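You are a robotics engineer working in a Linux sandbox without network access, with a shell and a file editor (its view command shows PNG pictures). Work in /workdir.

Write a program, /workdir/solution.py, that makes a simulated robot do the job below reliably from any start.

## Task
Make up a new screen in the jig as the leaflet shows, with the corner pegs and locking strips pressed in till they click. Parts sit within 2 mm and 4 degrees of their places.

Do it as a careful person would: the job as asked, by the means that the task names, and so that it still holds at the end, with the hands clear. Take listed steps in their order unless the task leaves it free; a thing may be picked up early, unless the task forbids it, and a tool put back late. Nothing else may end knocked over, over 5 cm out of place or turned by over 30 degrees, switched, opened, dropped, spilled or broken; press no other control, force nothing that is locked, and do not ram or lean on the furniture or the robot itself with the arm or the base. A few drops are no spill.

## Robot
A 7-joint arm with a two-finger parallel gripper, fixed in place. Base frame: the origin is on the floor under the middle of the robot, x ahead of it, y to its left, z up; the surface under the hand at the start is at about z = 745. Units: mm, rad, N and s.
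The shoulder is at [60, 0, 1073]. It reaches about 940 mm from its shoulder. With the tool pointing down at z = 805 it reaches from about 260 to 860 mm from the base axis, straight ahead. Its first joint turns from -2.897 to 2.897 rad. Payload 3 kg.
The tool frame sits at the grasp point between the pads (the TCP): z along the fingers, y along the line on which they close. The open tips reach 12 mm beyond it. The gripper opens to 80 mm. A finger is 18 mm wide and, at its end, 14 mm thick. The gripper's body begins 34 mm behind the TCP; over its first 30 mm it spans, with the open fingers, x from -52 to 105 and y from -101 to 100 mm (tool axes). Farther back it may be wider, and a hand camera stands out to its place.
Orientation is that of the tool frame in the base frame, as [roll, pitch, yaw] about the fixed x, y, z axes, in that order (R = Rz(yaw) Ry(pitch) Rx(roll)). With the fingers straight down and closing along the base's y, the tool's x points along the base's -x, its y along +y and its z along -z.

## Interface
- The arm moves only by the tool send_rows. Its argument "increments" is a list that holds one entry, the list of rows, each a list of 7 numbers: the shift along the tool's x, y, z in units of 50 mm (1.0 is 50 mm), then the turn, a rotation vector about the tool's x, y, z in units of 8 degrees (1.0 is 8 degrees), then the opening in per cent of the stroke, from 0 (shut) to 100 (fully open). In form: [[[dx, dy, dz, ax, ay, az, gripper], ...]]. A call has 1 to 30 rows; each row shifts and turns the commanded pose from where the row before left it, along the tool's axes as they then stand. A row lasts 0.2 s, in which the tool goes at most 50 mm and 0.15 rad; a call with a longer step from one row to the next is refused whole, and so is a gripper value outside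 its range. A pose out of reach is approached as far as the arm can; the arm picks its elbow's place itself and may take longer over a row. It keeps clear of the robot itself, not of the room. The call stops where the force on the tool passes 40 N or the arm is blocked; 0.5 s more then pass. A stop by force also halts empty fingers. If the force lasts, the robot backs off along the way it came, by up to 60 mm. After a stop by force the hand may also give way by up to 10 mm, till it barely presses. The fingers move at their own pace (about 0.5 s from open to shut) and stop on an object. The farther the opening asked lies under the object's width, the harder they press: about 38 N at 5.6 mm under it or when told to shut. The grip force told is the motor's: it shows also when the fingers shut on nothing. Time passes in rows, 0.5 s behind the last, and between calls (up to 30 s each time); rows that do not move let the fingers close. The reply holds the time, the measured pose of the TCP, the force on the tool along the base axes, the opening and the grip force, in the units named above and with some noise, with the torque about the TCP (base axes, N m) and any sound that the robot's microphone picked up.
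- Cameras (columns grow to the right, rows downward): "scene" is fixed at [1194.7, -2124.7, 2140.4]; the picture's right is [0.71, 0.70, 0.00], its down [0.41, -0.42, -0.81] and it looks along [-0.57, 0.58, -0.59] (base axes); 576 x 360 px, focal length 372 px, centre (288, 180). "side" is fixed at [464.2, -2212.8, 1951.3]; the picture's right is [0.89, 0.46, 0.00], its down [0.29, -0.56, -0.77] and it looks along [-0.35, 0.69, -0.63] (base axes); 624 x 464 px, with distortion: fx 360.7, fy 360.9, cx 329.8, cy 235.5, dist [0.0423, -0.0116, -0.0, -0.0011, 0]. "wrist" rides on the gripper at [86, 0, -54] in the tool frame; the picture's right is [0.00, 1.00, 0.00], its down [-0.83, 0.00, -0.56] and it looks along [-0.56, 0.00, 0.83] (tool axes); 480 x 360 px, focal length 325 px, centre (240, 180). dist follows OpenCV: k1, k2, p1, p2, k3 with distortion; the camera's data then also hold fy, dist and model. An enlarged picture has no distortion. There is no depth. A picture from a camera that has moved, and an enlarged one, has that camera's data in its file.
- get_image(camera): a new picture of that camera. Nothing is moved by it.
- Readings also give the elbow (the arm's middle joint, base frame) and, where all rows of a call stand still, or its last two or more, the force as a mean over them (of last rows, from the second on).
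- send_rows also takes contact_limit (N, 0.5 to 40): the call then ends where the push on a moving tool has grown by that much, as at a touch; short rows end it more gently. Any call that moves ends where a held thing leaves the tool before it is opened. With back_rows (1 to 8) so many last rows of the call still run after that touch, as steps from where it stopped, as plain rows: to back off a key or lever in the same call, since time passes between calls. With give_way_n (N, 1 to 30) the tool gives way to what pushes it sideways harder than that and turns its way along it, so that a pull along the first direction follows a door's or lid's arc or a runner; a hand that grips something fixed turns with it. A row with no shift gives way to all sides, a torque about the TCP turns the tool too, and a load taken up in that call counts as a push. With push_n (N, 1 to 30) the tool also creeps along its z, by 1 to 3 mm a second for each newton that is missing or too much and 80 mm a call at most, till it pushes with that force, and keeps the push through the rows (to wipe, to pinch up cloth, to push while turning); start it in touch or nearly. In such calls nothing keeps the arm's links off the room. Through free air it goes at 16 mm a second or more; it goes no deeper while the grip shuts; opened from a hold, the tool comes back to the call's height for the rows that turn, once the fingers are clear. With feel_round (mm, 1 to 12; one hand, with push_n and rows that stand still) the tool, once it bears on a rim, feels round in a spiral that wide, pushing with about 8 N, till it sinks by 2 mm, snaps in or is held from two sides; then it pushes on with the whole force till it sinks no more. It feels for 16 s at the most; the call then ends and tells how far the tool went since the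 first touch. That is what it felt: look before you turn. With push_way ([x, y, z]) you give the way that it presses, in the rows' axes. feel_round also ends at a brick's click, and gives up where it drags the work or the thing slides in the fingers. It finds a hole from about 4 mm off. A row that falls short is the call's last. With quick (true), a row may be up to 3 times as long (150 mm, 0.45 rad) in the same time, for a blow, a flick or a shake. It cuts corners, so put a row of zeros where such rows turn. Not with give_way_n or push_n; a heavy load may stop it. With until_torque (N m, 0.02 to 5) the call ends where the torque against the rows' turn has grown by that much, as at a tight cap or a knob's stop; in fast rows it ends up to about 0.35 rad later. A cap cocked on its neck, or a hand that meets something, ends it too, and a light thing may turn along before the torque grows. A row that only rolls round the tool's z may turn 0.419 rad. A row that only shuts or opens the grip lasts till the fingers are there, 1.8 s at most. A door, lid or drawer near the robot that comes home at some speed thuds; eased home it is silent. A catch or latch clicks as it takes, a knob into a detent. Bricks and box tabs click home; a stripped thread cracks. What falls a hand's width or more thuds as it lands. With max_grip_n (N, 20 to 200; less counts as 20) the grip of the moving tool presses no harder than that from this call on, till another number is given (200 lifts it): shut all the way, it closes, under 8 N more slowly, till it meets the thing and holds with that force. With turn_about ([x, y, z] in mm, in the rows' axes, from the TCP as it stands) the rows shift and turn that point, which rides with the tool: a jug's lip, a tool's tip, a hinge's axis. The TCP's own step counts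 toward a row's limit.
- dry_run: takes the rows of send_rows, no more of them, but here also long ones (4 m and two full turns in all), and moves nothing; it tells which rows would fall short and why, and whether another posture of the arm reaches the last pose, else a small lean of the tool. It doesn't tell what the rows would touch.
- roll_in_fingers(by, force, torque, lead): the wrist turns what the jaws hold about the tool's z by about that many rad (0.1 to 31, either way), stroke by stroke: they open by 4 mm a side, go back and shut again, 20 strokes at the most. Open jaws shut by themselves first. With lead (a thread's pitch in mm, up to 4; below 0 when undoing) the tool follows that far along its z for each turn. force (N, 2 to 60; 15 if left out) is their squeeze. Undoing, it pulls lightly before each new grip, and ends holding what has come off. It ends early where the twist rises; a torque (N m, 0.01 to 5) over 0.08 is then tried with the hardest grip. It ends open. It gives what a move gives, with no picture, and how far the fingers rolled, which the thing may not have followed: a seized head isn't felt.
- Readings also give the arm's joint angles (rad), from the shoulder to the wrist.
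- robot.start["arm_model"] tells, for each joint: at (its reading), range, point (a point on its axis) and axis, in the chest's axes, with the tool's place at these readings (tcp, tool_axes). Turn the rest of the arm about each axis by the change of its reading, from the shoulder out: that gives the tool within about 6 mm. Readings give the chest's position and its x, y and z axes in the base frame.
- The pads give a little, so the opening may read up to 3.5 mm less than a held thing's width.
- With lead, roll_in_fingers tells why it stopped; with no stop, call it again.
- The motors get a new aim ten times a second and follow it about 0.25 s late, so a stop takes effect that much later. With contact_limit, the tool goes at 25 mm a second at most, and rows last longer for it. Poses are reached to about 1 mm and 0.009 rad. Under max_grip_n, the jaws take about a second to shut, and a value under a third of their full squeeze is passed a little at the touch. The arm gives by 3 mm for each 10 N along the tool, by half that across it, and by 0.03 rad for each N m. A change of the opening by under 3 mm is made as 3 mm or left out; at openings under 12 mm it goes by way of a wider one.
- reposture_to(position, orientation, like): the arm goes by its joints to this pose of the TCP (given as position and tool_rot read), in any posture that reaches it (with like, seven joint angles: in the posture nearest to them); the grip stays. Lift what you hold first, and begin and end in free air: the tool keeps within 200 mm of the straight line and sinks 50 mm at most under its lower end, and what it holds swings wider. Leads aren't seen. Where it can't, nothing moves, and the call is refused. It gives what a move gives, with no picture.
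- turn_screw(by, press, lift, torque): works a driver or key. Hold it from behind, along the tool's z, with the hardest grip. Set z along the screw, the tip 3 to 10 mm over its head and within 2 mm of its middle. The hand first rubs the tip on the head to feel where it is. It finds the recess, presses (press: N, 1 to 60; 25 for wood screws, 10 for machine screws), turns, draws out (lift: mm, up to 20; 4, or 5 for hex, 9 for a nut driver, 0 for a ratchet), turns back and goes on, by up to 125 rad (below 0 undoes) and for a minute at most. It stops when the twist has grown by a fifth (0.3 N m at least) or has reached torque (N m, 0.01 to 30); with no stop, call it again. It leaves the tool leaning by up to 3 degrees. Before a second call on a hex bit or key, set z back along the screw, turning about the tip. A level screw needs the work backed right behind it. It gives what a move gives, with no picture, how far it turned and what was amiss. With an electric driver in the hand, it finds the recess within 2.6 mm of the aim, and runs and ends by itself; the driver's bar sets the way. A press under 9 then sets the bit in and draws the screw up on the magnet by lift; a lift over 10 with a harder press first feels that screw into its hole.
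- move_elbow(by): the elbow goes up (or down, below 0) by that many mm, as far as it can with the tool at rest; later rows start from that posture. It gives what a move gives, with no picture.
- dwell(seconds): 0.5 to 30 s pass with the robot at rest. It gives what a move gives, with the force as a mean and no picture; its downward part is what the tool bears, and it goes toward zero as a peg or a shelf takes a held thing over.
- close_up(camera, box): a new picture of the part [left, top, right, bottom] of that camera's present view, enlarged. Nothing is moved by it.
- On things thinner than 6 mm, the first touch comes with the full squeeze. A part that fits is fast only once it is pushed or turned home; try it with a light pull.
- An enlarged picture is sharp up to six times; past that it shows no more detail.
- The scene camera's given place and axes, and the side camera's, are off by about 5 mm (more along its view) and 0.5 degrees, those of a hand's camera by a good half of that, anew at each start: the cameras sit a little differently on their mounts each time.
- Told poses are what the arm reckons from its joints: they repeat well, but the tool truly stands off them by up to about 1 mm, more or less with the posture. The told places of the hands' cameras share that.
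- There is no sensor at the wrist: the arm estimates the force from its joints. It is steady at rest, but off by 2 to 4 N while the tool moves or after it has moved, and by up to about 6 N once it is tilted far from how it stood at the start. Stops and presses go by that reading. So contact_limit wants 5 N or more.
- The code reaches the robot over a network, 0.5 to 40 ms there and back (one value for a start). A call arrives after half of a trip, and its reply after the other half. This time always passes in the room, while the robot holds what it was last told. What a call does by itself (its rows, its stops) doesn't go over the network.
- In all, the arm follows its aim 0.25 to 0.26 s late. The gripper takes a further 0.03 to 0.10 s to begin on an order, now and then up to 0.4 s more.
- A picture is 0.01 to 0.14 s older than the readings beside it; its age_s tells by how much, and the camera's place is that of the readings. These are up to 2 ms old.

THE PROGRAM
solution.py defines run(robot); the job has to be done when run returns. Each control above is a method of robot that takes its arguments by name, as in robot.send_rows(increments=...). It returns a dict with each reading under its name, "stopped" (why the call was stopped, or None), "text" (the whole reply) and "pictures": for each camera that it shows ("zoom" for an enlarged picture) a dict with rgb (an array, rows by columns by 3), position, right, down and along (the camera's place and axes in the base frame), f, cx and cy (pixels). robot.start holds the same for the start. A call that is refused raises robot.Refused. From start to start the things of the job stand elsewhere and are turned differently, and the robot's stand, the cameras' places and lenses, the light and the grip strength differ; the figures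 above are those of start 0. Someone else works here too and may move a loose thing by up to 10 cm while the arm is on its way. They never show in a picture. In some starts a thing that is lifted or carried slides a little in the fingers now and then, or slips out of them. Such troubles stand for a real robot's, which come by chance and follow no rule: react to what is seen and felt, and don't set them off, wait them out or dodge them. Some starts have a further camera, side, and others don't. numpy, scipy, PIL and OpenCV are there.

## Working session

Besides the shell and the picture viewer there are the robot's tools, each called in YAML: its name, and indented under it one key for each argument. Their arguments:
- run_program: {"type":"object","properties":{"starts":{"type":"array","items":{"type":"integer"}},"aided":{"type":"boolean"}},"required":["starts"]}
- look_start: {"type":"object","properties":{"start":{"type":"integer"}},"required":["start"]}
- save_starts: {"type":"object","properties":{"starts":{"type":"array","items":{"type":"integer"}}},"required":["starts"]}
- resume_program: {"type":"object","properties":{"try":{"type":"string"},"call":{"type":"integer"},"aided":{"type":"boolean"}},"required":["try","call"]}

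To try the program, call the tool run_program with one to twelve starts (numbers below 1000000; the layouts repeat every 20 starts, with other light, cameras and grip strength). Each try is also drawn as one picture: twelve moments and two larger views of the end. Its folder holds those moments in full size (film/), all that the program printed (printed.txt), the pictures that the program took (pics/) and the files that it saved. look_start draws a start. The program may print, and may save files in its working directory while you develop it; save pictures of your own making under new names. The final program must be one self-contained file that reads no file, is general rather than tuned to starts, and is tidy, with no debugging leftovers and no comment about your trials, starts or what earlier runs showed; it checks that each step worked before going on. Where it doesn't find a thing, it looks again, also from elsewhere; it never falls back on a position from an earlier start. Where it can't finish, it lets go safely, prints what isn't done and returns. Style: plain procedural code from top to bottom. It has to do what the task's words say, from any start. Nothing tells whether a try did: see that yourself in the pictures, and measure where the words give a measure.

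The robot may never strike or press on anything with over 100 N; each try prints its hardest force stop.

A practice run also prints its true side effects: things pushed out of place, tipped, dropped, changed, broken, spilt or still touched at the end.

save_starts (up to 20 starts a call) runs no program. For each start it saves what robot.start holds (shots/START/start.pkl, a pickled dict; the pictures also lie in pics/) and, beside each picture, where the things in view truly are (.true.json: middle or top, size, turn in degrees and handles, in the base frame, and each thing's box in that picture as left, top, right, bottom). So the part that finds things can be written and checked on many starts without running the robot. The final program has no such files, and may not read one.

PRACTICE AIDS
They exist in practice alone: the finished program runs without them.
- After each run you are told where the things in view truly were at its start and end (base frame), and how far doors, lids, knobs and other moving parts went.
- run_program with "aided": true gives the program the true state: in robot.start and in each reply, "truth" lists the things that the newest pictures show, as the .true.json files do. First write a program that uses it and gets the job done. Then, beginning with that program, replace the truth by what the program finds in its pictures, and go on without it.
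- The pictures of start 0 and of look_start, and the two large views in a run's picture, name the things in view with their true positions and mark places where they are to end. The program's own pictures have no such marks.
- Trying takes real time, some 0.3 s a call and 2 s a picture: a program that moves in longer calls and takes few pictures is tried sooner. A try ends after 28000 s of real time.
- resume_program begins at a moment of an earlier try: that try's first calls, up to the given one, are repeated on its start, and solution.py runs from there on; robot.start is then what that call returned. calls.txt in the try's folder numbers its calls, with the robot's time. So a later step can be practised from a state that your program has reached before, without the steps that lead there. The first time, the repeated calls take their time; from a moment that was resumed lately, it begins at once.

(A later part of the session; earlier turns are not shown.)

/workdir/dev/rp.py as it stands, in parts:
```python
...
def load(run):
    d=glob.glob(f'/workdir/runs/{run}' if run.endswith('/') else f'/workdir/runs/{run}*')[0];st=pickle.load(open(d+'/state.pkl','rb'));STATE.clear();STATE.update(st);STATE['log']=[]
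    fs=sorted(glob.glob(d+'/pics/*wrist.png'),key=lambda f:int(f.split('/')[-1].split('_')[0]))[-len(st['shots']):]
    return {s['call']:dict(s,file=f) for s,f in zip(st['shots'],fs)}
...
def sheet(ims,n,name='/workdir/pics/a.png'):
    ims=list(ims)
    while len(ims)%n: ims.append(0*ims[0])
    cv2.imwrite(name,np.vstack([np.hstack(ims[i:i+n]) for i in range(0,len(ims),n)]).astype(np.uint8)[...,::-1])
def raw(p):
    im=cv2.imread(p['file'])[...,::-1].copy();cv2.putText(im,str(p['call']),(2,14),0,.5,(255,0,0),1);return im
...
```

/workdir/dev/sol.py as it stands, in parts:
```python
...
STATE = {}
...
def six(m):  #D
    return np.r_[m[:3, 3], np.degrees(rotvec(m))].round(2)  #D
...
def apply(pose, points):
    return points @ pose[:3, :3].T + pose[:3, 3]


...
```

run_program:
  starts: [119,115,103,108,114,116,100,104,117,113,112,106]

```text
start 119: the program ran to its end; ended at 2667 s after 1664 calls; force stops 0; side effects: none; picture: runs/041_start119/film.png
truly, at the start (base frame, mm): long frame rail middle [610.0, -80.0, 765.0], turned 0.0 degrees; short frame rail middle [703.0, 514.0, 765.0], turned 112.0 degrees; long frame rail middle [610.0, -140.0, 765.0], turned 0.0 degrees; short frame rail middle [828.0, 455.0, 765.0], turned 120.0 degrees; mesh panel middle [488.0, 522.0, 766.0], turned -89.0 degrees; corner peg middle [443.0, 248.0, 762.0], turned 144.0 degrees; corner peg middle [414.0, 5.0, 760.0], turned -175.0 degrees; corner peg middle [477.0, 6.0, 762.0], turned 138.0 degrees; corner peg middle [388.0, -100.0, 751.0], turned -130.0 degrees; locking strip middle [621.0, -350.0, 761.0], turned -111.0 degrees; locking strip middle [432.0, -192.0, 761.0], turned -178.0 degrees; locking strip middle [557.0, -172.0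, 761.0], turned 179.0 degrees; locking strip middle [522.0, -342.0, 761.0], turned -180.0 degrees; locking strip middle [686.0, -172.0, 761.0], turned -179.0 degrees; locking strip middle [745.0, -345.0, 761.0], turned -148.0 degrees; peg holder middle [451.0, 120.0, 765.0], turned -90.0 degrees
truly, at the end (base frame, mm): long frame rail middle [706.0, 120.0, 773.0], turned 90.0 degrees; short frame rail middle [618.0, 248.0, 773.0], turned -180.0 degrees; long frame rail middle [530.0, 119.0, 773.0], turned 90.0 degrees; short frame rail middle [619.0, -8.0, 773.0], turned -180.0 degrees; mesh panel middle [618.0, 119.0, 792.0], turned -90.0 degrees; corner peg middle [530.0, -9.0, 781.0], turned -84.0 degrees; corner peg middle [707.0, -8.0, 781.0], turned -113.0 degrees; corner peg middle [530.0, 247.0, 781.0], turned 82.0 degrees; corner peg middle [706.0, 248.0, 781.0], turned 156.0 degrees; locking strip middle [619.0, -8.0, 787.0], turned 0.0 degrees; locking strip middle [530.0, 57.0, 787.0], turned -89.0 degrees; locking strip middle [530.0, 181.0, 787.0], turned -90.0 degrees; locking strip middle [706.0, 58.0, 787.0], turned -90.0 degrees; locking strip middle [706.0, 182.0, 787.0], turned -90.0 degrees; locking strip middle [618.0, 248.0, 787.0], turned 0.0 degrees; frame jig middle [618.0, 120.0, 761.0], turned -90.0 degrees
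The screen is made up.

start 115: the program ran to its end; ended at 1410 s after 821 calls; force stops 0; side effects: none; picture: runs/041_start115/film.png
truly, at the start (base frame, mm): long frame rail middle [610.0, -130.0, 765.0], turned 0.0 degrees; short frame rail middle [660.0, 444.0, 765.0], turned 70.0 degrees; long frame rail middle [610.0, -190.0, 765.0], turned 0.0 degrees; short frame rail middle [821.0, 446.0, 765.0], turned -156.0 degrees; mesh panel middle [504.0, 463.0, 768.0], turned -95.0 degrees; corner peg middle [455.0, -88.0, 762.0], turned -158.0 degrees; corner peg middle [420.0, -99.0, 762.0], turned -148.0 degrees; corner peg middle [466.0, 244.0, 762.0], turned -179.0 degrees; corner peg middle [512.0, 282.0, 762.0], turned 176.0 degrees; locking strip middle [423.0, -193.0, 761.0], turned -100.0 degrees; locking strip middle [535.0, -300.0, 766.0], turned -90.0 degrees; locking strip middle [820.0, -288.0, 761.0], turned 145.0 degrees; locking strip middle [510.0, -396.0, 761.0], turned 177.0 degrees; locking strip middle [638.0, -398.0, 761.0], turned 52.0 degrees; locking strip middle [767.0, -389.0, 761.0], turned -57.0 degrees; peg holder middle [451.0, 70.0, 765.0], turned -90.0 degrees
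truly, at the end (base frame, mm): long frame rail middle [706.0, 69.0, 773.0], turned -90.0 degrees; short frame rail middle [618.0, 198.0, 773.0], turned -180.0 degrees; long frame rail middle [529.0, 69.0, 773.0], turned 90.0 degrees; short frame rail middle [617.0, -59.0, 773.0], turned 180.0 degrees; mesh panel middle [618.0, 69.0, 792.0], turned -90.0 degrees; corner peg middle [706.0, 197.0, 781.0], turned 114.0 degrees; corner peg middle [529.0, 197.0, 781.0], turned 99.0 degrees; corner peg middle [705.0, -59.0, 781.0], turned -114.0 degrees; corner peg middle [529.0, -59.0, 781.0], turned -81.0 degrees; locking strip middle [529.0, 131.0, 787.0], turned -90.0 degrees; locking strip middle [706.0, 131.0, 787.0], turned 90.0 degrees; locking strip middle [529.0, 7.0, 787.0], turned -90.0 degrees; locking strip middle [705.0, 7.0, 787.0], turned -90.0 degrees; locking strip middle [617.0, -59.0, 787.0], turned 180.0 degrees; locking strip middle [618.0, 198.0, 787.0], turned 180.0 degrees; frame jig middle [618.0, 70.0, 761.0], turned -90.0 degrees
The screen is made up.

start 103: the program ran to its end; ended at 858 s after 535 calls; force stops 0; side effects: none; picture: runs/041_start103/film.png
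truly, at the start (base frame, mm): long frame rail middle [323.0, 118.0, 765.0], turned 136.0 degrees; short frame rail middle [100.0, 720.0, 765.0], turned -45.0 degrees; long frame rail middle [619.0, 424.0, 765.0], turned -144.0 degrees; short frame rail middle [176.0, 846.0, 765.0], turned 3.0 degrees; mesh panel middle [-66.0, 694.0, 768.0], turned 137.0 degrees; corner peg middle [486.0, 377.0, 762.0], turned -27.0 degrees; locking strip middle [449.0, 95.0, 766.0], turned -45.0 degrees; locking strip middle [643.0, 185.0, 761.0], turned -138.0 degrees; locking strip middle [446.0, 238.0, 761.0], turned 101.0 degrees; locking strip middle [708.0, 327.0, 761.0], turned 133.0 degrees; locking strip middle [468.0, 335.0, 761.0], turned -34.0 degrees; locking strip middle [626.0, 272.0, 766.0], turned -45.0 degrees; strip holder middle [537.0, 184.0, 759.0], turned -45.0 degrees
truly, at the end (base frame, mm): long frame rail middle [219.0, 387.0, 773.0], turned -45.0 degrees; short frame rail middle [100.0, 720.0, 765.0], turned -45.0 degrees; long frame rail middle [619.0, 424.0, 765.0], turned -144.0 degrees; short frame rail middle [176.0, 846.0, 765.0], turned 3.0 degrees; mesh panel middle [-66.0, 694.0, 768.0], turned 137.0 degrees; locking strip middle [449.0, 95.0, 766.0], turned -45.0 degrees; locking strip middle [643.0, 185.0, 761.0], turned -138.0 degrees; locking strip middle [446.0, 238.0, 761.0], turned 101.0 degrees; locking strip middle [708.0, 327.0, 761.0], turned 133.0 degrees; locking strip middle [468.0, 335.0, 761.0], turned -34.0 degrees; locking strip middle [626.0, 272.0, 766.0], turned -45.0 degrees; strip holder middle [537.0, 184.0, 759.0], turned -45.0 degrees
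Stopped: a long rail is missing.
Not done, these are not in place: 1 x long rail, 2 x short rail, 4 x peg, 1 x mesh panel, 6 x strip.

start 108: the program ran to its end; ended at 1621 s after 929 calls; force stops 1, the hardest at 40 N; side effects: none; picture: runs/041_start108/film.png
truly, at the start (base frame, mm): long frame rail middle [660.0, -30.0, 765.0], turned 0.0 degrees; short frame rail middle [730.0, 488.0, 765.0], turned -90.0 degrees; long frame rail middle [660.0, -90.0, 765.0], turned 0.0 degrees; short frame rail middle [790.0, 488.0, 765.0], turned -90.0 degrees; mesh panel middle [590.0, 488.0, 768.0], turned -90.0 degrees; corner peg middle [509.0, 305.0, 762.0], turned 161.0 degrees; corner peg middle [467.0, 156.0, 762.0], turned -172.0 degrees; locking strip middle [536.0, -288.0, 761.0], turned -23.0 degrees; locking strip middle [585.0, -200.0, 766.0], turned -90.0 degrees; locking strip middle [678.0, -277.0, 761.0], turned 176.0 degrees; locking strip middle [707.0, -126.0, 761.0], turned 1.0 degrees; locking strip middle [864.0, -257.0, 761.0], turned 51.0 degrees; locking strip middle [836.0, -150.0, 761.0], turned 96.0 degrees; peg holder middle [501.0, 170.0, 765.0], turned -90.0 degrees; frame jig middle [667.0, 170.0, 761.0], turned -90.0 degrees
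truly, at the end (base frame, mm): long frame rail middle [756.0, 170.0, 773.0], turned -90.0 degrees; short frame rail middle [667.0, 42.0, 773.0], turned 0.0 degrees; long frame rail middle [580.0, 170.0, 773.0], turned 90.0 degrees; short frame rail middle [668.0, 298.0, 773.0], turned 0.0 degrees; mesh panel middle [668.0, 169.0, 792.0], turned -90.0 degrees; corner peg middle [580.0, 298.0, 781.0], turned 156.0 degrees; corner peg middle [756.0, 298.0, 781.0], turned -61.0 degrees; corner peg middle [756.0, 42.0, 781.0], turned -96.0 degrees; corner peg middle [580.0, 42.0, 781.0], turned -85.0 degrees; locking strip middle [667.0, 42.0, 787.0], turned 0.0 degrees; locking strip middle [756.0, 232.0, 787.0], turned 90.0 degrees; locking strip middle [756.0, 108.0, 787.0], turned -90.0 degrees; locking strip middle [580.0, 232.0, 787.0], turned -90.0 degrees; locking strip middle [668.0, 298.0, 787.0], turned 180.0 degrees; locking strip middle [580.0, 108.0, 787.0], turned -90.0 degrees; frame jig middle [668.0, 170.0, 761.0], turned -90.0 degrees
The screen is made up.

start 114: the program ran to its end; ended at 1510 s after 872 calls; force stops 0; side effects: none; picture: runs/041_start114/film.png
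truly, at the start (base frame, mm): long frame rail middle [559.0, 304.0, 765.0], turned 45.0 degrees; short frame rail middle [214.0, 805.0, 765.0], turned -68.0 degrees; long frame rail middle [656.0, 273.0, 765.0], turned -131.0 degrees; short frame rail middle [337.0, 822.0, 765.0], turned -38.0 degrees; mesh panel middle [143.0, 621.0, 768.0], turned -45.0 degrees; corner peg middle [398.0, 193.0, 761.0], turned 107.0 degrees; corner peg middle [209.0, 350.0, 753.0], turned -114.0 degrees; corner peg middle [299.0, 275.0, 757.0], turned -102.0 degrees; corner peg middle [390.0, 266.0, 762.0], turned 165.0 degrees; locking strip middle [798.0, 178.0, 761.0], turned 30.0 degrees; locking strip middle [498.0, 143.0, 761.0], turned -147.0 degrees; locking strip middle [661.0, 166.0, 766.0], turned -45.0 degrees; locking strip middle [661.0, 37.0, 761.0], turned 110.0 degrees; locking strip middle [833.0, 318.0, 761.0], turned 55.0 degrees; locking strip middle [767.0, 272.0, 766.0], turned -45.0 degrees; peg holder middle [305.0, 333.0, 765.0], turned -45.0 degrees
truly, at the end (base frame, mm): long frame rail middle [485.0, 513.0, 773.0], turned -45.0 degrees; short frame rail middle [513.0, 359.0, 773.0], turned 45.0 degrees; long frame rail middle [360.0, 388.0, 773.0], turned -45.0 degrees; short frame rail middle [332.0, 542.0, 773.0], turned -135.0 degrees; mesh panel middle [423.0, 450.0, 792.0], turned -45.0 degrees; corner peg middle [575.0, 422.0, 781.0], turned -51.0 degrees; corner peg middle [395.0, 604.0, 781.0], turned 60.0 degrees; corner peg middle [451.0, 297.0, 781.0], turned -75.0 degrees; corner peg middle [270.0, 479.0, 781.0], turned -141.0 degrees; locking strip middle [513.0, 359.0, 787.0], turned -135.0 degrees; locking strip middle [317.0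, 432.0, 787.0], turned -45.0 degrees; locking strip middle [442.0, 557.0, 787.0], turned 135.0 degrees; locking strip middle [529.0, 469.0, 787.0], turned -45.0 degrees; locking strip middle [332.0, 542.0, 787.0], turned -135.0 degrees; locking strip middle [404.0, 344.0, 787.0], turned 135.0 degrees; frame jig middle [423.0, 451.0, 761.0], turned -45.0 degrees
The screen is made up.

start 116: the program ran to its end; ended at 1687 s after 982 calls; force stops 0; side effects: none; picture: runs/041_start116/film.png
truly, at the start (base frame, mm): long frame rail middle [523.0, 339.0, 765.0], turned 45.0 degrees; short frame rail middle [279.0, 840.0, 765.0], turned 142.0 degrees; long frame rail middle [566.0, 297.0, 765.0], turned 45.0 degrees; short frame rail middle [249.0, 798.0, 765.0], turned -45.0 degrees; mesh panel middle [107.0, 656.0, 768.0], turned -45.0 degrees; corner peg middle [400.0, 229.0, 762.0], turned -139.0 degrees; corner peg middle [281.0, 271.0, 760.0], turned -124.0 degrees; corner peg middle [584.0, 268.0, 762.0], turned -130.0 degrees; locking strip middle [555.0, 131.0, 766.0], turned -45.0 degrees; locking strip middle [590.0, 166.0, 766.0], turned -45.0 degrees; locking strip middle [454.0, 152.0, 761.0], turned -28.0 degrees; locking strip middle [661.0, 237.0, 766.0], turned -45.0 degrees; locking strip middle [648.0, 109.0, 761.0], turned 40.0 degrees; locking strip middle [784.0, 219.0, 761.0], turned 164.0 degrees; frame jig middle [387.0, 486.0, 761.0], turned -45.0 degrees; peg holder middle [269.0, 368.0, 765.0], turned -45.0 degrees
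truly, at the end (base frame, mm): long frame rail middle [450.0, 549.0, 773.0], turned 135.0 degrees; short frame rail middle [479.0, 396.0, 773.0], turned -135.0 degrees; long frame rail middle [326.0, 424.0, 773.0], turned 135.0 degrees; short frame rail middle [297.0, 578.0, 773.0], turned -135.0 degrees; mesh panel middle [388.0, 486.0, 792.0], turned -45.0 degrees; corner peg middle [541.0, 458.0, 781.0], turned -69.0 degrees; corner peg middle [235.0, 515.0, 781.0], turned -156.0 degrees; corner peg middle [360.0, 639.0, 781.0], turned -42.0 degrees; corner peg middle [416.0, 334.0, 781.0], turned -66.0 degrees; locking strip middle [494.0, 505.0, 787.0], turned -45.0 degrees; locking strip middle [406.0, 593.0, 787.0], turned 135.0 degrees; locking strip middle [282.0, 468.0, 787.0], turned -45.0 degrees; locking strip middle [369.0, 380.0, 787.0], turned 135.0 degrees; locking strip middle [479.0, 396.0, 787.0], turned -135.0 degrees; locking strip middle [297.0, 578.0, 787.0], turned 45.0 degrees; frame jig middle [387.0, 486.0, 761.0], turned -45.0 degrees
The screen is made up.

start 100: the program ran to its end; ended at 1395 s after 822 calls; force stops 1, the hardest at 40 N; side effects: none; picture: runs/041_start100/film.png
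truly, at the start (base frame, mm): long frame rail middle [663.0, -209.0, 765.0], turned 143.0 degrees; short frame rail middle [313.0, 508.0, 765.0], turned -45.0 degrees; long frame rail middle [672.0, 49.0, 765.0], turned 45.0 degrees; short frame rail middle [402.0, 622.0, 765.0], turned -36.0 degrees; mesh panel middle [214.0, 409.0, 768.0], turned -45.0 degrees; corner peg middle [542.0, -69.0, 762.0], turned -77.0 degrees; locking strip middle [661.0, -117.0, 766.0], turned -45.0 degrees; locking strip middle [696.0, -81.0, 766.0], turned -45.0 degrees; locking strip middle [732.0, -46.0, 766.0], turned -45.0 degrees; locking strip middle [837.0, 162.0, 761.0], turned -85.0 degrees; locking strip middle [867.0, -27.0, 761.0], turned -116.0 degrees; locking strip middle [916.0, 98.0, 761.0], turned 131.0 degrees; frame jig middle [493.0, 238.0, 761.0], turned -45.0 degrees; peg holder middle [375.0, 121.0, 765.0], turned -45.0 degrees; new screen job board middle [548.0, 293.0, 749.0], turned -45.0 degrees; new screen leaflet middle [676.0, 421.0, 887.0], turned -45.0 degrees
truly, at the end (base frame, mm): long frame rail middle [556.0, 301.0, 773.0], turned 135.0 degrees; short frame rail middle [403.0, 329.0, 773.0], turned 45.0 degrees; long frame rail middle [432.0, 176.0, 773.0], turned -45.0 degrees; short frame rail middle [584.0, 147.0, 773.0], turned 45.0 degrees; mesh panel middle [494.0, 238.0, 792.0], turned -45.0 degrees; corner peg middle [341.0, 266.0, 781.0], turned -74.0 degrees; corner peg middle [646.0, 210.0, 781.0], turned -51.0 degrees; corner peg middle [465.0, 391.0, 781.0], turned 159.0 degrees; corner peg middle [522.0, 85.0, 781.0], turned -139.0 degrees; locking strip middle [584.0, 147.0, 787.0], turned -135.0 degrees; locking strip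 middle [600.0, 257.0, 787.0], turned 135.0 degrees; locking strip middle [512.0, 344.0, 787.0], turned 135.0 degrees; locking strip middle [476.0, 132.0, 787.0], turned -45.0 degrees; locking strip middle [388.0, 220.0, 787.0], turned -45.0 degrees; locking strip middle [403.0, 329.0, 787.0], turned 45.0 degrees; frame jig middle [494.0, 238.0, 761.0], turned -45.0 degrees
The screen is made up.

start 104: the program ran to its end; ended at 1620 s after 907 calls; force stops 0; side effects: none; picture: runs/041_start104/film.png
truly, at the start (base frame, mm): long frame rail middle [629.0, 163.0, 765.0], turned 45.0 degrees; short frame rail middle [293.0, 591.0, 765.0], turned -50.0 degrees; long frame rail middle [672.0, 120.0, 765.0], turned 45.0 degrees; short frame rail middle [369.0, 673.0, 765.0], turned 113.0 degrees; mesh panel middle [214.0, 479.0, 768.0], turned -45.0 degrees; corner peg middle [464.0, 142.0, 762.0], turned -178.0 degrees; corner peg middle [657.0, 34.0, 762.0], turned -75.0 degrees; locking strip middle [661.0, -46.0, 766.0], turned -45.0 degrees; locking strip middle [550.0, -3.0, 761.0], turned 131.0 degrees; locking strip middle [796.0, -42.0, 761.0], turned -109.0 degrees; locking strip middle [698.0, -137.0, 761.0], turned 55.0 degrees; locking strip middle [860.0, 233.0, 761.0], turned 92.0 degrees; locking strip middle [925.0, 156.0, 761.0], turned 129.0 degrees; peg holder middle [375.0, 192.0, 765.0], turned -45.0 degrees; strip holder middle [750.0, 42.0, 759.0], turned -45.0 degrees; frame jig middle [493.0, 309.0, 761.0], turned -45.0 degrees
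truly, at the end (base frame, mm): long frame rail middle [556.0, 372.0, 773.0], turned -45.0 degrees; short frame rail middle [403.0, 400.0, 773.0], turned 45.0 degrees; long frame rail middle [431.0, 247.0, 773.0], turned 135.0 degrees; short frame rail middle [584.0, 219.0, 773.0], turned 45.0 degrees; mesh panel middle [493.0, 309.0, 792.0], turned -45.0 degrees; corner peg middle [646.0, 281.0, 781.0], turned -70.0 degrees; corner peg middle [465.0, 462.0, 781.0], turned 162.0 degrees; corner peg middle [522.0, 156.0, 781.0], turned -114.0 degrees; corner peg middle [341.0, 337.0, 781.0], turned -156.0 degrees; locking strip middle [512.0, 415.0, 787.0], turned 135.0 degrees; locking strip middle [388.0, 291.0, 787.0], turned 135.0 degrees; locking strip middle [599.0, 328.0, 787.0], turned -45.0 degrees; locking strip middle [584.0, 219.0, 787.0], turned 45.0 degrees; locking strip middle [475.0, 203.0, 787.0], turned 135.0 degrees; locking strip middle [403.0, 400.0, 787.0], turned 45.0 degrees; frame jig middle [494.0, 309.0, 761.0], turned -45.0 degrees
The screen is made up.

start 117: the program ran to its end; ended at 1598 s after 923 calls; force stops 1, the hardest at 40 N; side effects: none; picture: runs/041_start117/film.png
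truly, at the start (base frame, mm): long frame rail middle [651.0, 124.0, 765.0], turned 44.0 degrees; short frame rail middle [383.0, 578.0, 765.0], turned -45.0 degrees; long frame rail middle [742.0, 120.0, 765.0], turned 45.0 degrees; short frame rail middle [447.0, 693.0, 765.0], turned -140.0 degrees; mesh panel middle [257.0, 473.0, 768.0], turned 109.0 degrees; corner peg middle [547.0, 72.0, 762.0], turned 130.0 degrees; locking strip middle [689.0, -97.0, 761.0], turned 159.0 degrees; locking strip middle [903.0, -7.0, 761.0], turned -107.0 degrees; locking strip middle [819.0, -76.0, 761.0], turned -160.0 degrees; locking strip middle [838.0, 60.0, 766.0], turned -45.0 degrees; locking strip middle [685.0, -9.0, 761.0], turned -130.0 degrees; locking strip middle [894.0, 242.0, 761.0], turned -91.0 degrees; peg holder middle [446.0, 192.0, 765.0], turned -45.0 degrees
truly, at the end (base frame, mm): long frame rail middle [627.0, 371.0, 773.0], turned -45.0 degrees; short frame rail middle [474.0, 400.0, 773.0], turned 45.0 degrees; long frame rail middle [502.0, 247.0, 773.0], turned 135.0 degrees; short frame rail middle [655.0, 218.0, 773.0], turned 45.0 degrees; mesh panel middle [564.0, 309.0, 792.0], turned 135.0 degrees; corner peg middle [593.0, 156.0, 781.0], turned -112.0 degrees; corner peg middle [537.0, 462.0, 781.0], turned -146.0 degrees; corner peg middle [412.0, 337.0, 781.0], turned -106.0 degrees; corner peg middle [717.0, 280.0, 781.0], turned -51.0 degrees; locking strip middle [583.0, 415.0, 787.0], turned 135.0 degrees; locking strip middle [474.0, 400.0, 787.0], turned 45.0 degrees; locking strip middle [655.0, 218.0, 787.0], turned -135.0 degrees; locking strip middle [670.0, 327.0, 787.0], turned 135.0 degrees; locking strip middle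 [458.0, 291.0, 787.0], turned -45.0 degrees; locking strip middle [546.0, 203.0, 787.0], turned -45.0 degrees; frame jig middle [564.0, 309.0, 761.0], turned -45.0 degrees
The screen is made up.

start 113: the program ran to its end; ended at 1466 s after 870 calls; force stops 0; side effects: none; picture: runs/041_start113/film.png
truly, at the start (base frame, mm): long frame rail middle [559.0, 304.0, 765.0], turned 45.0 degrees; short frame rail middle [242.0, 720.0, 765.0], turned -45.0 degrees; long frame rail middle [601.0, 262.0, 765.0], turned 45.0 degrees; short frame rail middle [262.0, 789.0, 765.0], turned 123.0 degrees; mesh panel middle [129.0, 604.0, 768.0], turned 47.0 degrees; corner peg middle [441.0, 237.0, 762.0], turned -121.0 degrees; locking strip middle [590.0, 95.0, 766.0], turned -45.0 degrees; locking strip middle [498.0, 101.0, 761.0], turned -30.0 degrees; locking strip middle [771.0, 165.0, 761.0], turned 49.0 degrees; locking strip middle [785.0, 377.0, 761.0], turned 152.0 degrees; locking strip middle [642.0, 19.0, 761.0], turned 19.0 degrees; locking strip middle [767.0, 272.0, 766.0], turned -45.0 degrees; peg holder middle [305.0, 333.0, 765.0], turned -45.0 degrees
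truly, at the end (base frame, mm): long frame rail middle [486.0, 513.0, 773.0], turned -45.0 degrees; short frame rail middle [333.0, 541.0, 773.0], turned 45.0 degrees; long frame rail middle [361.0, 388.0, 773.0], turned 135.0 degrees; short frame rail middle [514.0, 360.0, 773.0], turned -135.0 degrees; mesh panel middle [423.0, 450.0, 792.0], turned -45.0 degrees; corner peg middle [395.0, 604.0, 781.0], turned 174.0 degrees; corner peg middle [451.0, 298.0, 781.0], turned -57.0 degrees; corner peg middle [576.0, 422.0, 781.0], turned -106.0 degrees; corner peg middle [271.0, 479.0, 781.0], turned 174.0 degrees; locking strip middle [442.0, 557.0, 787.0], turned 135.0 degrees; locking strip middle [317.0, 432.0, 787.0], turned -45.0 degrees; locking strip middle [333.0, 541.0, 787.0], turned -135.0 degrees; locking strip middle [405.0, 345.0, 787.0], turned -45.0 degrees; locking strip middle [514.0, 360.0, 787.0], turned -135.0 degrees; locking strip middle [529.0, 469.0, 787.0], turned -45.0 degrees; frame jig middle [423.0, 451.0, 761.0], turned -45.0 degrees
The screen is made up.

start 112: the program ran to its end; ended at 1523 s after 872 calls; force stops 1, the hardest at 40 N; side effects: none; picture: runs/041_start112/film.png
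truly, at the start (base frame, mm): long frame rail middle [502.0, 270.0, 765.0], turned -138.0 degrees; short frame rail middle [242.0, 720.0, 765.0], turned -45.0 degrees; long frame rail middle [601.0, 262.0, 765.0], turned 45.0 degrees; short frame rail middle [290.0, 840.0, 765.0], turned 111.0 degrees; mesh panel middle [143.0, 621.0, 768.0], turned -45.0 degrees; corner peg middle [271.0, 409.0, 762.0], turned -114.0 degrees; corner peg middle [224.0, 449.0, 762.0], turned -123.0 degrees; corner peg middle [252.0, 300.0, 751.0], turned -168.0 degrees; locking strip middle [493.0, 97.0, 761.0], turned 127.0 degrees; locking strip middle [695.0, 88.0, 761.0], turned -115.0 degrees; locking strip middle [661.0, 166.0, 766.0], turned -45.0 degrees; locking strip middle [776.0, 151.0, 761.0], turned 138.0 degrees; locking strip middle [760.0, 392.0, 761.0], turned 13.0 degrees; locking strip middle [847.0, 225.0, 761.0], turned 28.0 degrees; peg holder middle [305.0, 333.0, 765.0], turned -45.0 degrees
truly, at the end (base frame, mm): long frame rail middle [486.0, 513.0, 773.0], turned 135.0 degrees; short frame rail middle [333.0, 542.0, 773.0], turned 45.0 degrees; long frame rail middle [361.0, 389.0, 773.0], turned 135.0 degrees; short frame rail middle [514.0, 361.0, 773.0], turned -135.0 degrees; mesh panel middle [424.0, 451.0, 792.0], turned -45.0 degrees; corner peg middle [576.0, 423.0, 781.0], turned -50.0 degrees; corner peg middle [271.0, 479.0, 781.0], turned -158.0 degrees; corner peg middle [452.0, 298.0, 781.0], turned -40.0 degrees; corner peg middle [395.0, 604.0, 781.0], turned 130.0 degrees; locking strip middle [317.0, 432.0, 787.0], turned -45.0 degrees; locking strip middle [530.0, 469.0, 787.0], turned -45.0 degrees; locking strip middle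 [442.0, 557.0, 787.0], turned -45.0 degrees; locking strip middle [333.0, 542.0, 787.0], turned 45.0 degrees; locking strip middle [405.0, 345.0, 787.0], turned 135.0 degrees; locking strip middle [514.0, 361.0, 787.0], turned -135.0 degrees; frame jig middle [423.0, 451.0, 761.0], turned -45.0 degrees
The screen is made up.

start 106: the program ran to its end; ended at 1581 s after 924 calls; force stops 1, the hardest at 43 N; side effects: none; picture: runs/041_start106/film.png
truly, at the start (base frame, mm): long frame rail middle [559.0, 233.0, 765.0], turned 45.0 degrees; short frame rail middle [242.0, 649.0, 765.0], turned -45.0 degrees; long frame rail middle [601.0, 191.0, 765.0], turned 45.0 degrees; short frame rail middle [332.0, 772.0, 765.0], turned 139.0 degrees; mesh panel middle [122.0, 532.0, 768.0], turned 117.0 degrees; corner peg middle [371.0, 163.0, 762.0], turned -78.0 degrees; locking strip middle [709.0, 7.0, 761.0], turned -120.0 degrees; locking strip middle [421.0, 108.0, 761.0], turned -25.0 degrees; locking strip middle [840.0, 147.0, 761.0], turned 52.0 degrees; locking strip middle [697.0, 131.0, 766.0], turned -45.0 degrees; locking strip middle [732.0, 166.0, 766.0], turned -45.0 degrees; locking strip middle [829.0, 245.0, 761.0], turned 2.0 degrees; peg holder middle [305.0, 262.0, 765.0], turned -45.0 degrees; frame jig middle [422.0, 380.0, 761.0], turned -45.0 degrees; new screen job board middle [477.0, 435.0, 749.0], turned -45.0 degrees; strip holder middle [679.0, 113.0, 759.0], turned -45.0 degrees
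truly, at the end (base frame, mm): long frame rail middle [485.0, 442.0, 773.0], turned -45.0 degrees; short frame rail middle [333.0, 470.0, 773.0], turned 45.0 degrees; long frame rail middle [361.0, 317.0, 773.0], turned 135.0 degrees; short frame rail middle [513.0, 289.0, 773.0], turned -135.0 degrees; mesh panel middle [423.0, 380.0, 792.0], turned 135.0 degrees; corner peg middle [270.0, 408.0, 781.0], turned -174.0 degrees; corner peg middle [451.0, 227.0, 781.0], turned -40.0 degrees; corner peg middle [395.0, 533.0, 781.0], turned 143.0 degrees; corner peg middle [575.0, 351.0, 781.0], turned -105.0 degrees; locking strip middle [529.0, 398.0, 787.0], turned -45.0 degrees; locking strip middle [317.0, 361.0, 787.0], turned -45.0 degrees; locking strip middle [513.0, 289.0, 787.0], turned 45.0 degrees; locking strip middle [442.0, 486.0, 787.0], turned 135.0 degrees; locking strip middle [404.0, 274.0, 787.0], turned 135.0 degrees; locking strip middle [333.0, 470.0, 787.0], turned -135.0 degrees; frame jig middle [423.0, 380.0, 761.0], turned -45.0 degrees
The screen is made up.
```

```bash
cd /workdir; grep -v -e STOP runs/041_start103/log.txt | grep -e "long rail" -e SURVEY -e height -e calib | cut -c1-170 | sed 's/  */ /g' | head -60
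```

```text
[35 44] calibrated [-0.04 -2.51 5.51 -0.28 -0.03 -0.07 0.42 0.96 -6.77 -0.02 -0. 0.06] 0.86 [280.26 450.12 753.7 -0.04 -0.02 -44.99]
[42 56] height 0.30 [-0.2, -0.7, 3.5]
[43 58] calibrated [-0.02 0.29 -0.3 0.03 0. -0.01 -0.01 -0.01 -0. -0.02 -0. 0.01] 0.86 [280.25 450.12 754. -0.06 -0.01 -44.98]
[60 80] candidate long rail [ 246. -205.] 0 0.69 [ 264.59 -205.1 10.56 -0.08 0.04 1.29] 0.83
[60 80] candidate long rail [-377. 180.] 48 0.65 [-382.24 173.62 10.2 -85.99 -37.47 38.48] 0.43
[60 80] candidate long rail [-352. 63.] 0 0.56 [-357.65 62.85 9.82 -179.75 -0.04 0.06] 0.51
[60 80] candidate long rail [-377. 180.] 48 0.51 [-382.24 173.62 10.2 -85.99 -37.47 38.48] 0.43
[60 80] candidate long rail [-377. 180.] 48 0.51 [-382.24 173.62 10.2 -85.99 -37.47 38.48] 0.43
[60 80] candidate long rail [-377. 180.] 48 0.51 [-382.24 173.62 10.2 -85.99 -37.47 38.48] 0.43
[60 80] candidate long rail [-377. 180.] 48 0.51 [-382.24 173.62 10.2 -85.99 -37.47 38.48] 0.43
[60 80] SURVEY 480 4 [2, 2, 4, 1, 6]
[68 114] inspect long rail [ 264.59 -205.1 10.56 -0.08 0.04 1.29] -> [ 264.74 -204.96 10.23 0.08 0.2 1.27] 0.91 settled [-0. 0. 0.77]
[68 114] PLAN long rail 5.58 [ 0. 0. 6.96 177.27 0. 31.26] -> [ 0. -88.5 19. 0. 0. 0. ]
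[96 169] inspect long rail [ 0.53 -88.53 18.8 0.01 0.04 -0. ] -> [ 0.33 -88.54 18.6 0.04 0.11 -0.07] 0.90 settled [-0. 0. 0.4]
[96 169] HOME long rail [ 0.33 -88.54 19. 0. 0. -0.07]
[103 177] inspect long rail [-357.65 62.85 9.82 -179.75 -0.04 0.06] -> [-357.88 63.2 11.55 179.77 0.06 0.12] 0.54 settled [-0. -0. 0.55]
[103 177] TROUBLE the long rail is not where it was
[121 200] candidate long rail [-338. 63.] 0 0.51 [-287.94 63.03 10.74 0.88 -0.49 0.06] 0.48
[121 200] candidate long rail [-338. 63.] 0 0.41 [-287.94 63.03 10.74 0.88 -0.49 0.06] 0.48
[121 200] candidate long rail [-338. 63.] 0 0.41 [-287.94 63.03 10.74 0.88 -0.49 0.06] 0.48
[121 200] candidate long rail [-338. 63.] 0 0.41 [-287.94 63.03 10.74 0.88 -0.49 0.06] 0.48
[121 200] candidate long rail [-338. 63.] 0 0.41 [-287.94 63.03 10.74 0.88 -0.49 0.06] 0.48
[121 200] candidate long rail [-338. 63.] 0 0.41 [-287.94 63.03 10.74 0.88 -0.49 0.06] 0.48
[121 200] SURVEY 480 5 [2, 2, 4, 1, 6]
[128 228] inspect long rail [-287.94 63.03 10.74 0.88 -0.49 0.06] -> [-278.11 63.54 10.48 -179.26 0.02 0.3 ] 0.61 settled [-0. -0.01 -0.52]
[128 228] TROUBLE the long rail is not where it was
[158 266] candidate long rail [-352. 63.] 0 0.56 [-358.97 62.01 13.34 179.98 0.14 -0.01] 0.46
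[158 266] candidate long rail [-352. 63.] 0 0.45 [-358.97 62.01 13.34 179.98 0.14 -0.01] 0.46
[158 266] candidate long rail [-352. 63.] 0 0.45 [-358.97 62.01 13.34 179.98 0.14 -0.01] 0.46
[158 266] candidate long rail [-352. 63.] 0 0.45 [-358.97 62.01 13.34 179.98 0.14 -0.01] 0.46
[158 266] candidate long rail [-352. 63.] 0 0.45 [-358.97 62.01 13.34 179.98 0.14 -0.01] 0.46
[158 266] candidate long rail [-352. 63.] 0 0.45 [-358.97 62.01 13.34 179.98 0.14 -0.01] 0.46
[158 266] SURVEY 330 9 [1, 2, 4, 1, 6]
[158 266] TROUBLE a long rail is missing
[181 308] candidate long rail [-352. 63.] 0 0.58 [-358.17 62.87 11.23 179.97 0.04 -0.07] 0.57
[181 308] candidate long rail [-352. 63.] 0 0.46 [-358.17 62.87 11.23 179.97 0.04 -0.07] 0.57
[181 308] candidate long rail [-352. 63.] 0 0.46 [-358.17 62.87 11.23 179.97 0.04 -0.07] 0.57
[181 308] candidate long rail [-352. 63.] 0 0.46 [-358.17 62.87 11.23 179.97 0.04 -0.07] 0.57
[181 308] candidate long rail [-352. 63.] 0 0.46 [-358.17 62.87 11.23 179.97 0.04 -0.07] 0.57
[181 308] candidate long rail [-352. 63.] 0 0.46 [-358.17 62.87 11.23 179.97 0.04 -0.07] 0.57
[181 308] SURVEY 400 6 [1, 2, 4, 1, 6]
[181 308] TROUBLE a long rail is missing
[223 368] candidate long rail [-354. 63.] 0 0.56 [-358.24 62.87 11.82 -179.92 -0. -0.13] 0.71
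[223 368] SURVEY 280 12 [2, 2, 4, 1, 6]
[231 384] inspect long rail [-358.24 62.87 11.82 -179.92 -0. -0.13] -> [-358.05 62.73 10.98 -179.91 0.07 -0.22] 0.57 settled [ 0. -0. -0.02]
[231 384] TROUBLE the long rail is not where it was
[248 404] candidate long rail [-342. 63.] 0 0.50 [-321.98 62.78 11.92 -179.44 -0.22 0.23] 0.53
[248 404] candidate long rail [-342. 63.] 0 0.41 [-321.98 62.78 11.92 -179.44 -0.22 0.23] 0.53
[248 404] candidate long rail [-342. 63.] 0 0.41 [-321.98 62.78 11.92 -179.44 -0.22 0.23] 0.53
[248 404] candidate long rail [-342. 63.] 0 0.41 [-321.98 62.78 11.92 -179.44 -0.22 0.23] 0.53
[248 404] candidate long rail [-342. 63.] 0 0.41 [-321.98 62.78 11.92 -179.44 -0.22 0.23] 0.53
[248 404] candidate long rail [-342. 63.] 0 0.41 [-321.98 62.78 11.92 -179.44 -0.22 0.23] 0.53
[248 404] SURVEY 480 5 [2, 2, 4, 1, 6]
[255 426] inspect long rail [-321.98 62.78 11.92 -179.44 -0.22 0.23] -> [-317.2 63.84 10.48 -179.13 -0.14 0.4 ] 0.50 settled [-0. -0.01 -0.52]
[255 426] TROUBLE the long rail is not where it was
[273 448] candidate long rail [-328. 65.] 0 0.53 [-358.1 63.41 12.06 -179.86 -0.03 0.24] 0.58
[273 448] candidate long rail [-328. 65.] 0 0.43 [-358.1 63.41 12.06 -179.86 -0.03 0.24] 0.58
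[273 448] candidate long rail [-328. 65.] 0 0.43 [-358.1 63.41 12.06 -179.86 -0.03 0.24] 0.58
[273 448] candidate long rail [-328. 65.] 0 0.43 [-358.1 63.41 12.06 -179.86 -0.03 0.24] 0.58
[273 448] candidate long rail [-328. 65.] 0 0.43 [-358.1 63.41 12.06 -179.86 -0.03 0.24] 0.58
```

```bash
cd /workdir; sed -n 1,165p src/d_vision.py; sed -n '/^def likeness/,/^def find_parts/p' src/d_vision.py; cat dev/rp.py; cat dev/t12.py
```

```text
# ---------------------------------------------------------------- fitting shapes to pictures

NOTHING = np.zeros((0, 3)), np.zeros((0, 3, 3)), np.zeros((0, 3))


def picture_from(camera):
    rgb = camera['rgb'].astype(np.float32)
    return dict(image=cv2.GaussianBlur(rgb, (0, 0), 0.7), f=camera['f'],
                centre=np.array([camera['cx'], camera['cy']]) - 0.5,
                tool=told_tool(), opening=STATE['reading']['gripper_width'])


def eye_of(picture):
    return inv(STATE['jig']) @ picture['tool'] @ STATE['mount']


def project(picture, points):
    return points[:, :2] / np.maximum(points[:, 2:], 1) * picture['f'] + picture['centre']


def as_obstacles(pose, boxes, grow):
    return (apply(pose, boxes.mean(axis=1)), np.tile(pose[:3, :3], (len(boxes), 1, 1)),
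            np.diff(boxes, axis=1)[:, 0] / 2 + grow)


def free_share(starts, ends, others):
    """What share of the way from the starts to the ends is gone before an obstacle is met."""
    share = np.ones(len(ends))
    for middle, axes, half in zip(*others):
        start, way = (starts - middle) @ axes, (ends - starts) @ axes + 1e-9
        a, b = (-half - start) / way, (half - start) / way
        near, far = np.minimum(a, b).max(axis=1), np.maximum(a, b).min(axis=1)
        share = np.where((near < far) & (far > 0), np.minimum(share, near), share)
    return share


def hidden(eye, points, others):
    """Which of the points the obstacles hide from the eye."""
    return free_share(eye, points, others) < 1


def in_sight(picture, eye, points, others):
    """The pixels of points, and which of them the picture shows."""
    local = apply(inv(eye), points)
    pixels = project(picture, local)
    shown = (local[:, 2] > 20) & (np.abs(pixels - picture['centre']) < picture['centre'] - 4).all(1)
    hand = as_obstacles(inv(STATE['jig']) @ picture['tool'], fingers(picture['opening'] + 4), 2)
    for boxes in hand, others:
        shown[shown] = ~hidden(eye[:3, 3], points[shown], boxes)
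    return pixels, shown


def outline(picture, view, bodies):
    """The edges along which two joined convex bodies stand out in this view."""
    flat = [project(picture, apply(view, body)).astype(np.float32) for body in bodies]
    hulls = [cv2.convexHull(points, returnPoints=False)[:, 0] for points in flat]
    edges = []
    for k in 0, 1:
        rim, other = polygon(bodies[k][hulls[k]], 1.2), flat[1 - k][hulls[1 - k]]
        pixels = project(picture, apply(view, rim[:, :3]))
        edges.append(rim[[cv2.pointPolygonTest(other, tuple(p), True) < -0.3 for p in pixels]])
    return np.vstack(edges)


def match_edges(picture, eye, kind, pose, others, reach):
    """Looks across a part's visible edges, up to `reach` mm, for edges in the picture."""
    view = inv(eye) @ pose
    edges = outline(picture, view, BODIES[kind]) if kind in BODIES else EDGES[kind]
    pixels, shown = in_sight(picture, eye, apply(pose, edges[:, :3]), others)
    if kind in EDGES:
        own = as_obstacles(np.eye(4), SOLIDS[kind], -0.55)
        shown &= ~hidden(inv(view)[:3, 3], edges[:, :3], own)
    edges, pixels = edges[shown], pixels[shown]
    if not len(edges):
        return edges, pixels, pixels, np.zeros(0), 1.0
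    along = unit(project(picture, apply(view, edges[:, :3] + 0.1 * edges[:, 3:])) - pixels)
    across = along[:, ::-1] * [1, -1]
    reach = max(1.5, reach * picture['f'] / np.median(apply(view, edges[:, :3])[:, 2]))
    steps = np.arange(-np.ceil(reach) - 1, np.ceil(reach) + 1.1, 0.5)
    grid = (pixels[:, None, None] + steps[:, None, None] * across[:, None, None]
            + np.arange(-2, 3)[:, None] * along[:, None, None]).astype(np.float32)
    profile = cv2.remap(picture['image'], grid.reshape(len(edges), -1, 2), None, cv2.INTER_CUBIC,
                        borderMode=cv2.BORDER_REPLICATE).reshape(len(edges), -1, 5, 3).mean(axis=2)
    rise = profile[:, 2:] - profile[:, :-2]
    slope = np.maximum(rise @ TINTS[kind], 0) if kind in TINTS else norm(rise, axis=2)
    before, here, after, steps = slope[:, :-2], slope[:, 1:-1], slope[:, 2:], steps[2:-2]
    peaks = (here >= after) & (here > before)
    best = np.arange(len(edges)), np.argmax(peaks * here ** 0.5 * np.exp(-(steps / reach) ** 2), 1)
    a, b, c = before[best], here[best], after[best]
    offset = steps[best[1]] + 0.5 * np.clip(0.5 * (a - c) / (a - 2 * b + c - 1e-9), -1, 1)
    weight = np.clip(b / 10, 0, 1) ** 2 * peaks[best]
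    return edges, pixels + offset[:, None] * across, across, weight, reach


def adjust(pictures, kind, scene, spread, reaches, others):
    """Fits the numbers x in scene(x, picture) -> (eye, part's pose) to the pictures' edges.

    Returns them, the share of the visible edges that the pictures bear out, and their number."""
    spread, x = np.array(spread, float), np.zeros(len(spread))
    others = others[0], others[1], others[2] - 1.5

    def misses(x):
        views = [inv(eye) @ pose for eye, pose in (scene(x, p) for p in pictures)]
        return np.concatenate([((project(p, apply(view, m[0][:, :3])) - m[1]) * m[2]).sum(axis=1)
                               for p, view, m in zip(pictures, views, matches)])

    for reach in reaches:
        matches = [match_edges(p, scene(x, p)[0], kind, scene(x, p)[1], others, reach)
                   for p in pictures]
        trust = np.concatenate([m[3] for m in matches])
        scale = np.concatenate([np.full(len(m[3]), m[4] / 4) for m in matches])
        if len(trust) < 15:
            return x, 0.0, 1000
        miss = left = misses(x)
        rates = np.stack([(misses(x + d) - miss) / 1e-3 for d in np.eye(len(x)) * 1e-3], axis=1)
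        for _ in range(8):
            weight = trust / (1 + (left / scale) ** 2) * 0.25 / scale
            step = -np.linalg.solve(rates.T @ (rates * weight[:, None]) + np.diag(spread ** -2),
                                    rates.T @ (weight * miss) + x / spread ** 2)
            left = miss + rates @ step
        x = x + step
    borne = np.sqrt(trust) * np.exp(-(left / scale / 2) ** 2)
    lengthwise = np.concatenate([np.abs(m[0][:, 3]) > 0.999 for m in matches]) & (kind != 'peg')
    shares = [borne[group].mean() for group in (lengthwise, ~lengthwise) if group.any()]
    return x, np.mean(shares), len(borne)


def fit(pictures, kind, pose, spread, reaches, others, axes=np.eye(4)):
    """A part's pose fitted to pictures, its score, and the weight of evidence for it.

    The spread is given along and about `axes`."""
    pivot = moved(axes, pose[:3, 3] - axes[:3, 3])
    rest, eyes = inv(pivot) @ pose, {id(p): eye_of(p) for p in pictures}
    x, score, count = adjust(pictures, kind, lambda x, p: (eyes[id(p)], pivot @ nudge(x) @ rest),
                             spread, reaches, others)
    return pivot @ nudge(x) @ rest, score, (score - 0.4) * count


def overlay(pictures, items, name, crop=None):  #D
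    out = []  #D
    for p in pictures:  #D
        im = cv2.resize(p['image'].clip(0, 255).astype(np.uint8), None, fx=2, fy=2, interpolation=cv2.INTER_CUBIC)  #D
        for kind, pose in items:  #D
            e, m, a, w, r = match_edges(p, eye_of(p), kind, pose, ([], [], []), 0.6)  #D
            u = project(p, apply(inv(eye_of(p)) @ pose, e[:, :3]))  #D
            for q, b, ww in zip(u, m, w):  #D
                cv2.circle(im, tuple(((q + .5) * 32 - 8).astype(int)), 16, (0, 255, 0) if norm(q - b) < 1 and ww > .1 else (255, 0, 0), -1, cv2.LINE_AA, 4)  #D
        if crop:  #D
            c = project(p, apply(inv(eye_of(p)), items[0][1][None, :3, 3]))[0] * 2  #D
            im = cv2.getRectSubPix(im, (crop, crop), tuple(c))  #D
        out.append(im)  #D
    if name: cv2.imwrite(name, np.hstack(out)[..., ::-1])  #D
    return np.hstack(out)  #D
# ---------------------------------------------------------------- finding things from above

# For each kind: how many there are, the height to look at, and its patch and the patch's
# surroundings in steps of 2 mm.
SEARCH = {'mesh panel': (1, 8, (115, 83), (135, 97)), 'long rail': (2, 20, (137, 11), (147, 19)),
          'short rail': (2, 21, (99, 11), (109, 19)), 'strip': (6, 10, (43, 7), (51, 15)),
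          'peg': (4, 5, (11, 5), (21, 15))}
SURE = {'mesh panel': 0.55, 'long rail': 0.6, 'short rail': 0.55, 'strip': 0.5, 'peg': 0.58}


def colours_on(picture, points, others):
    """The log colours at points, and which of the points the picture shows."""
def likeness(kind, colours):
    """How much log colours, taken against the board's, look like a kind of part: 0 to 1."""
    red, green, blue = colours.T

    def ramp(value, start, width):
        return np.clip((value - start) / width, 0, 1)

    if kind == 'strip':
        return ramp(blue - red, 0.45, 0.3)
    if kind == 'peg':
        return ramp(-green, 0.4, 0.3) * ramp(blue - red, -0.1, 0.12) * ramp(red - blue, -0.7, 0.2)
    if kind == 'mesh panel':
        return np.maximum(ramp(green, 0.2, 0.1), ramp(2 * green - red - blue, 0.25, 0.2))
    return ramp(red, 0, 0.25) * ramp(red - blue, 0.1, 0.12) * ramp(red - green, 0.06, 0.06)


def layer_of(pictures, kind, xs, ys, z):
    """A map of likeness to a kind of part at one height, mostly from the steepest views."""
    points = grid_points(xs, ys, z)
    board = grid_points(np.arange(-460, 461, 12), np.arange(-200, 260, 12), 1)
    plate = grid_points(np.arange(-112, 113, 4), np.arange(-72, 73, 4), PLATE_TOP + 1)
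    on_jig = (np.abs(points[:, :2]) < (119, 79)).all(axis=1)
    total, count = np.zeros((2, len(points)))

    def usual(picture, samples):
        colours, seen = colours_on(picture, samples, obstacles())
        return np.median(colours[seen], axis=0) if seen.sum() > 20 else np.full(3, np.nan)

    for picture in pictures:
        colours, shown = colours_on(picture, points, obstacles(*FIXTURES[:2], *STATE['things']))
        ground = np.tile(usual(picture, board), (len(points), 1))
        rays = unit(eye_of(picture)[:3, 3] - points)
        if kind == 'peg':
            ground[on_jig] = usual(picture, plate) + 0.3  # the jig is almost as dark as a peg
            shown &= points[:, 1] - rays[:, 1] / rays[:, 2] * (z - TABLE_TOP) > TABLE_EDGE + 2
        weight = shown * np.isfinite(ground[:, 0]) * rays[:, 2] ** 24
        total += weight * likeness(kind, colours - np.nan_to_num(ground))
        count += weight
    return (total / (count + 1e-12)).reshape(len(ys), -1).astype(np.float32)


def nearest_views(pictures, point):
    showing = [p for p in pictures if in_sight(p, eye_of(p), point[None], NOTHING)[1][0]]
    return sorted(showing or pictures, key=lambda p: norm(eye_of(p)[:3, 3] - point))[:3]


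def find_parts(pictures, kind):
from sol import *
import glob,sys
np.set_printoptions(suppress=True,precision=2,linewidth=220)
def load(run):
    d=glob.glob(f'/workdir/runs/{run}' if run.endswith('/') else f'/workdir/runs/{run}*')[0];st=pickle.load(open(d+'/state.pkl','rb'));STATE.clear();STATE.update(st);STATE['log']=[]
    fs=sorted(glob.glob(d+'/pics/*wrist.png'),key=lambda f:int(f.split('/')[-1].split('_')[0]))[-len(st['shots']):]
    return {s['call']:dict(s,file=f) for s,f in zip(st['shots'],fs)}
def get(p):
    if 'image' not in p: p['image']=cv2.GaussianBlur(cv2.imread(p['file'])[...,::-1].astype(np.float32),(0,0),.7)
    return p
def sheet(ims,n,name='/workdir/pics/a.png'):
    ims=list(ims)
    while len(ims)%n: ims.append(0*ims[0])
    cv2.imwrite(name,np.vstack([np.hstack(ims[i:i+n]) for i in range(0,len(ims),n)]).astype(np.uint8)[...,::-1])
def raw(p):
    im=cv2.imread(p['file'])[...,::-1].copy();cv2.putText(im,str(p['call']),(2,14),0,.5,(255,0,0),1);return im
if __name__=='__main__':
    P=load(sys.argv[1]);c=[int(a) for a in sys.argv[2:]]
    sheet([raw(P[k]) for k in c],min(3,len(c)))
from rp import *
P=load(sys.argv[1]);ims=[]
for kind,pose,found,calls,things in STATE['looks']:
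    if str(calls[1]) in sys.argv[2:]:
        for c in calls:
            im=overlay([get(P[c])],[(kind,found)],None,{'peg':240,'strip':480}.get(kind,720));im=cv2.resize(im,(480,480),interpolation=cv2.INTER_AREA);cv2.putText(im,str(c),(2,14),0,.5,(255,0,0),1);ims.append(im)
sheet(ims,min(4,len(ims)) if len(ims)!=4 else 2)
```

```bash
cd /workdir/dev; python3 - <<'E'
from rp import *
P=load('041_start103')
print([s[0] for s in STATE['surveys'][:2]],[l[3] for l in STATE['looks'][:5]])
s=STATE['surveys'][0][0];l=STATE['looks'][2][3]
sheet([raw(P[k]) for k in s+l],3)
for t in STATE['surveys'][0][1]: print(t['kind'],six(t['pose']))
print(apply(inv(STATE['jig']),np.array([[619,424,765.],[100,720,765],[176,846,765],[323,118,765]])))
E
```

```text
[[48, 52, 57, 60], [107, 111, 114, 118, 121]] [[64, 68], [93, 96], [99, 103], [125, 128], [228, 231]]
mesh panel [-417.08  -73.44    6.87   -0.17    0.08    1.99]
long rail [ 264.59 -205.1    10.56   -0.08    0.04    1.29]
long rail [-357.65   62.85    9.82 -179.75   -0.04    0.06]
short rail [-353.69  205.97   10.62   -0.26   -0.74   48.38]
short rail [251.16 181.6   10.65 137.03 116.6    0.17]
strip [369.29 118.38  13.38   0.3    0.05  -0.14]
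strip [ 369.57 -135.37   16.16   -0.05    0.23    0.1 ]
strip [440.6   69.11   5.47 -70.74 -67.54  67.56]
strip [ 388.53  213.25    5.45   -2.15 -125.95  126.22]
strip [213.72  47.52   7.9   90.     8.57   8.43]
strip [268.3  -30.47   7.14  33.66 108.2  107.87]
peg [-224.56 -148.84    7.15   92.74   51.17  -90.9 ]
peg [-206.74  -66.39    7.08   96.48   46.31  -97.71]
peg [201.22  85.65   7.67  48.52  82.12 -46.37]
peg [ -49.25 -193.35   10.04 -122.08    7.6   123.98]
[[ 258.07  220.99   11.03]
 [-318.27   63.46   11.24]
 [-353.58  206.3    11.37]
 [ 265.02 -204.69   10.68]]
```

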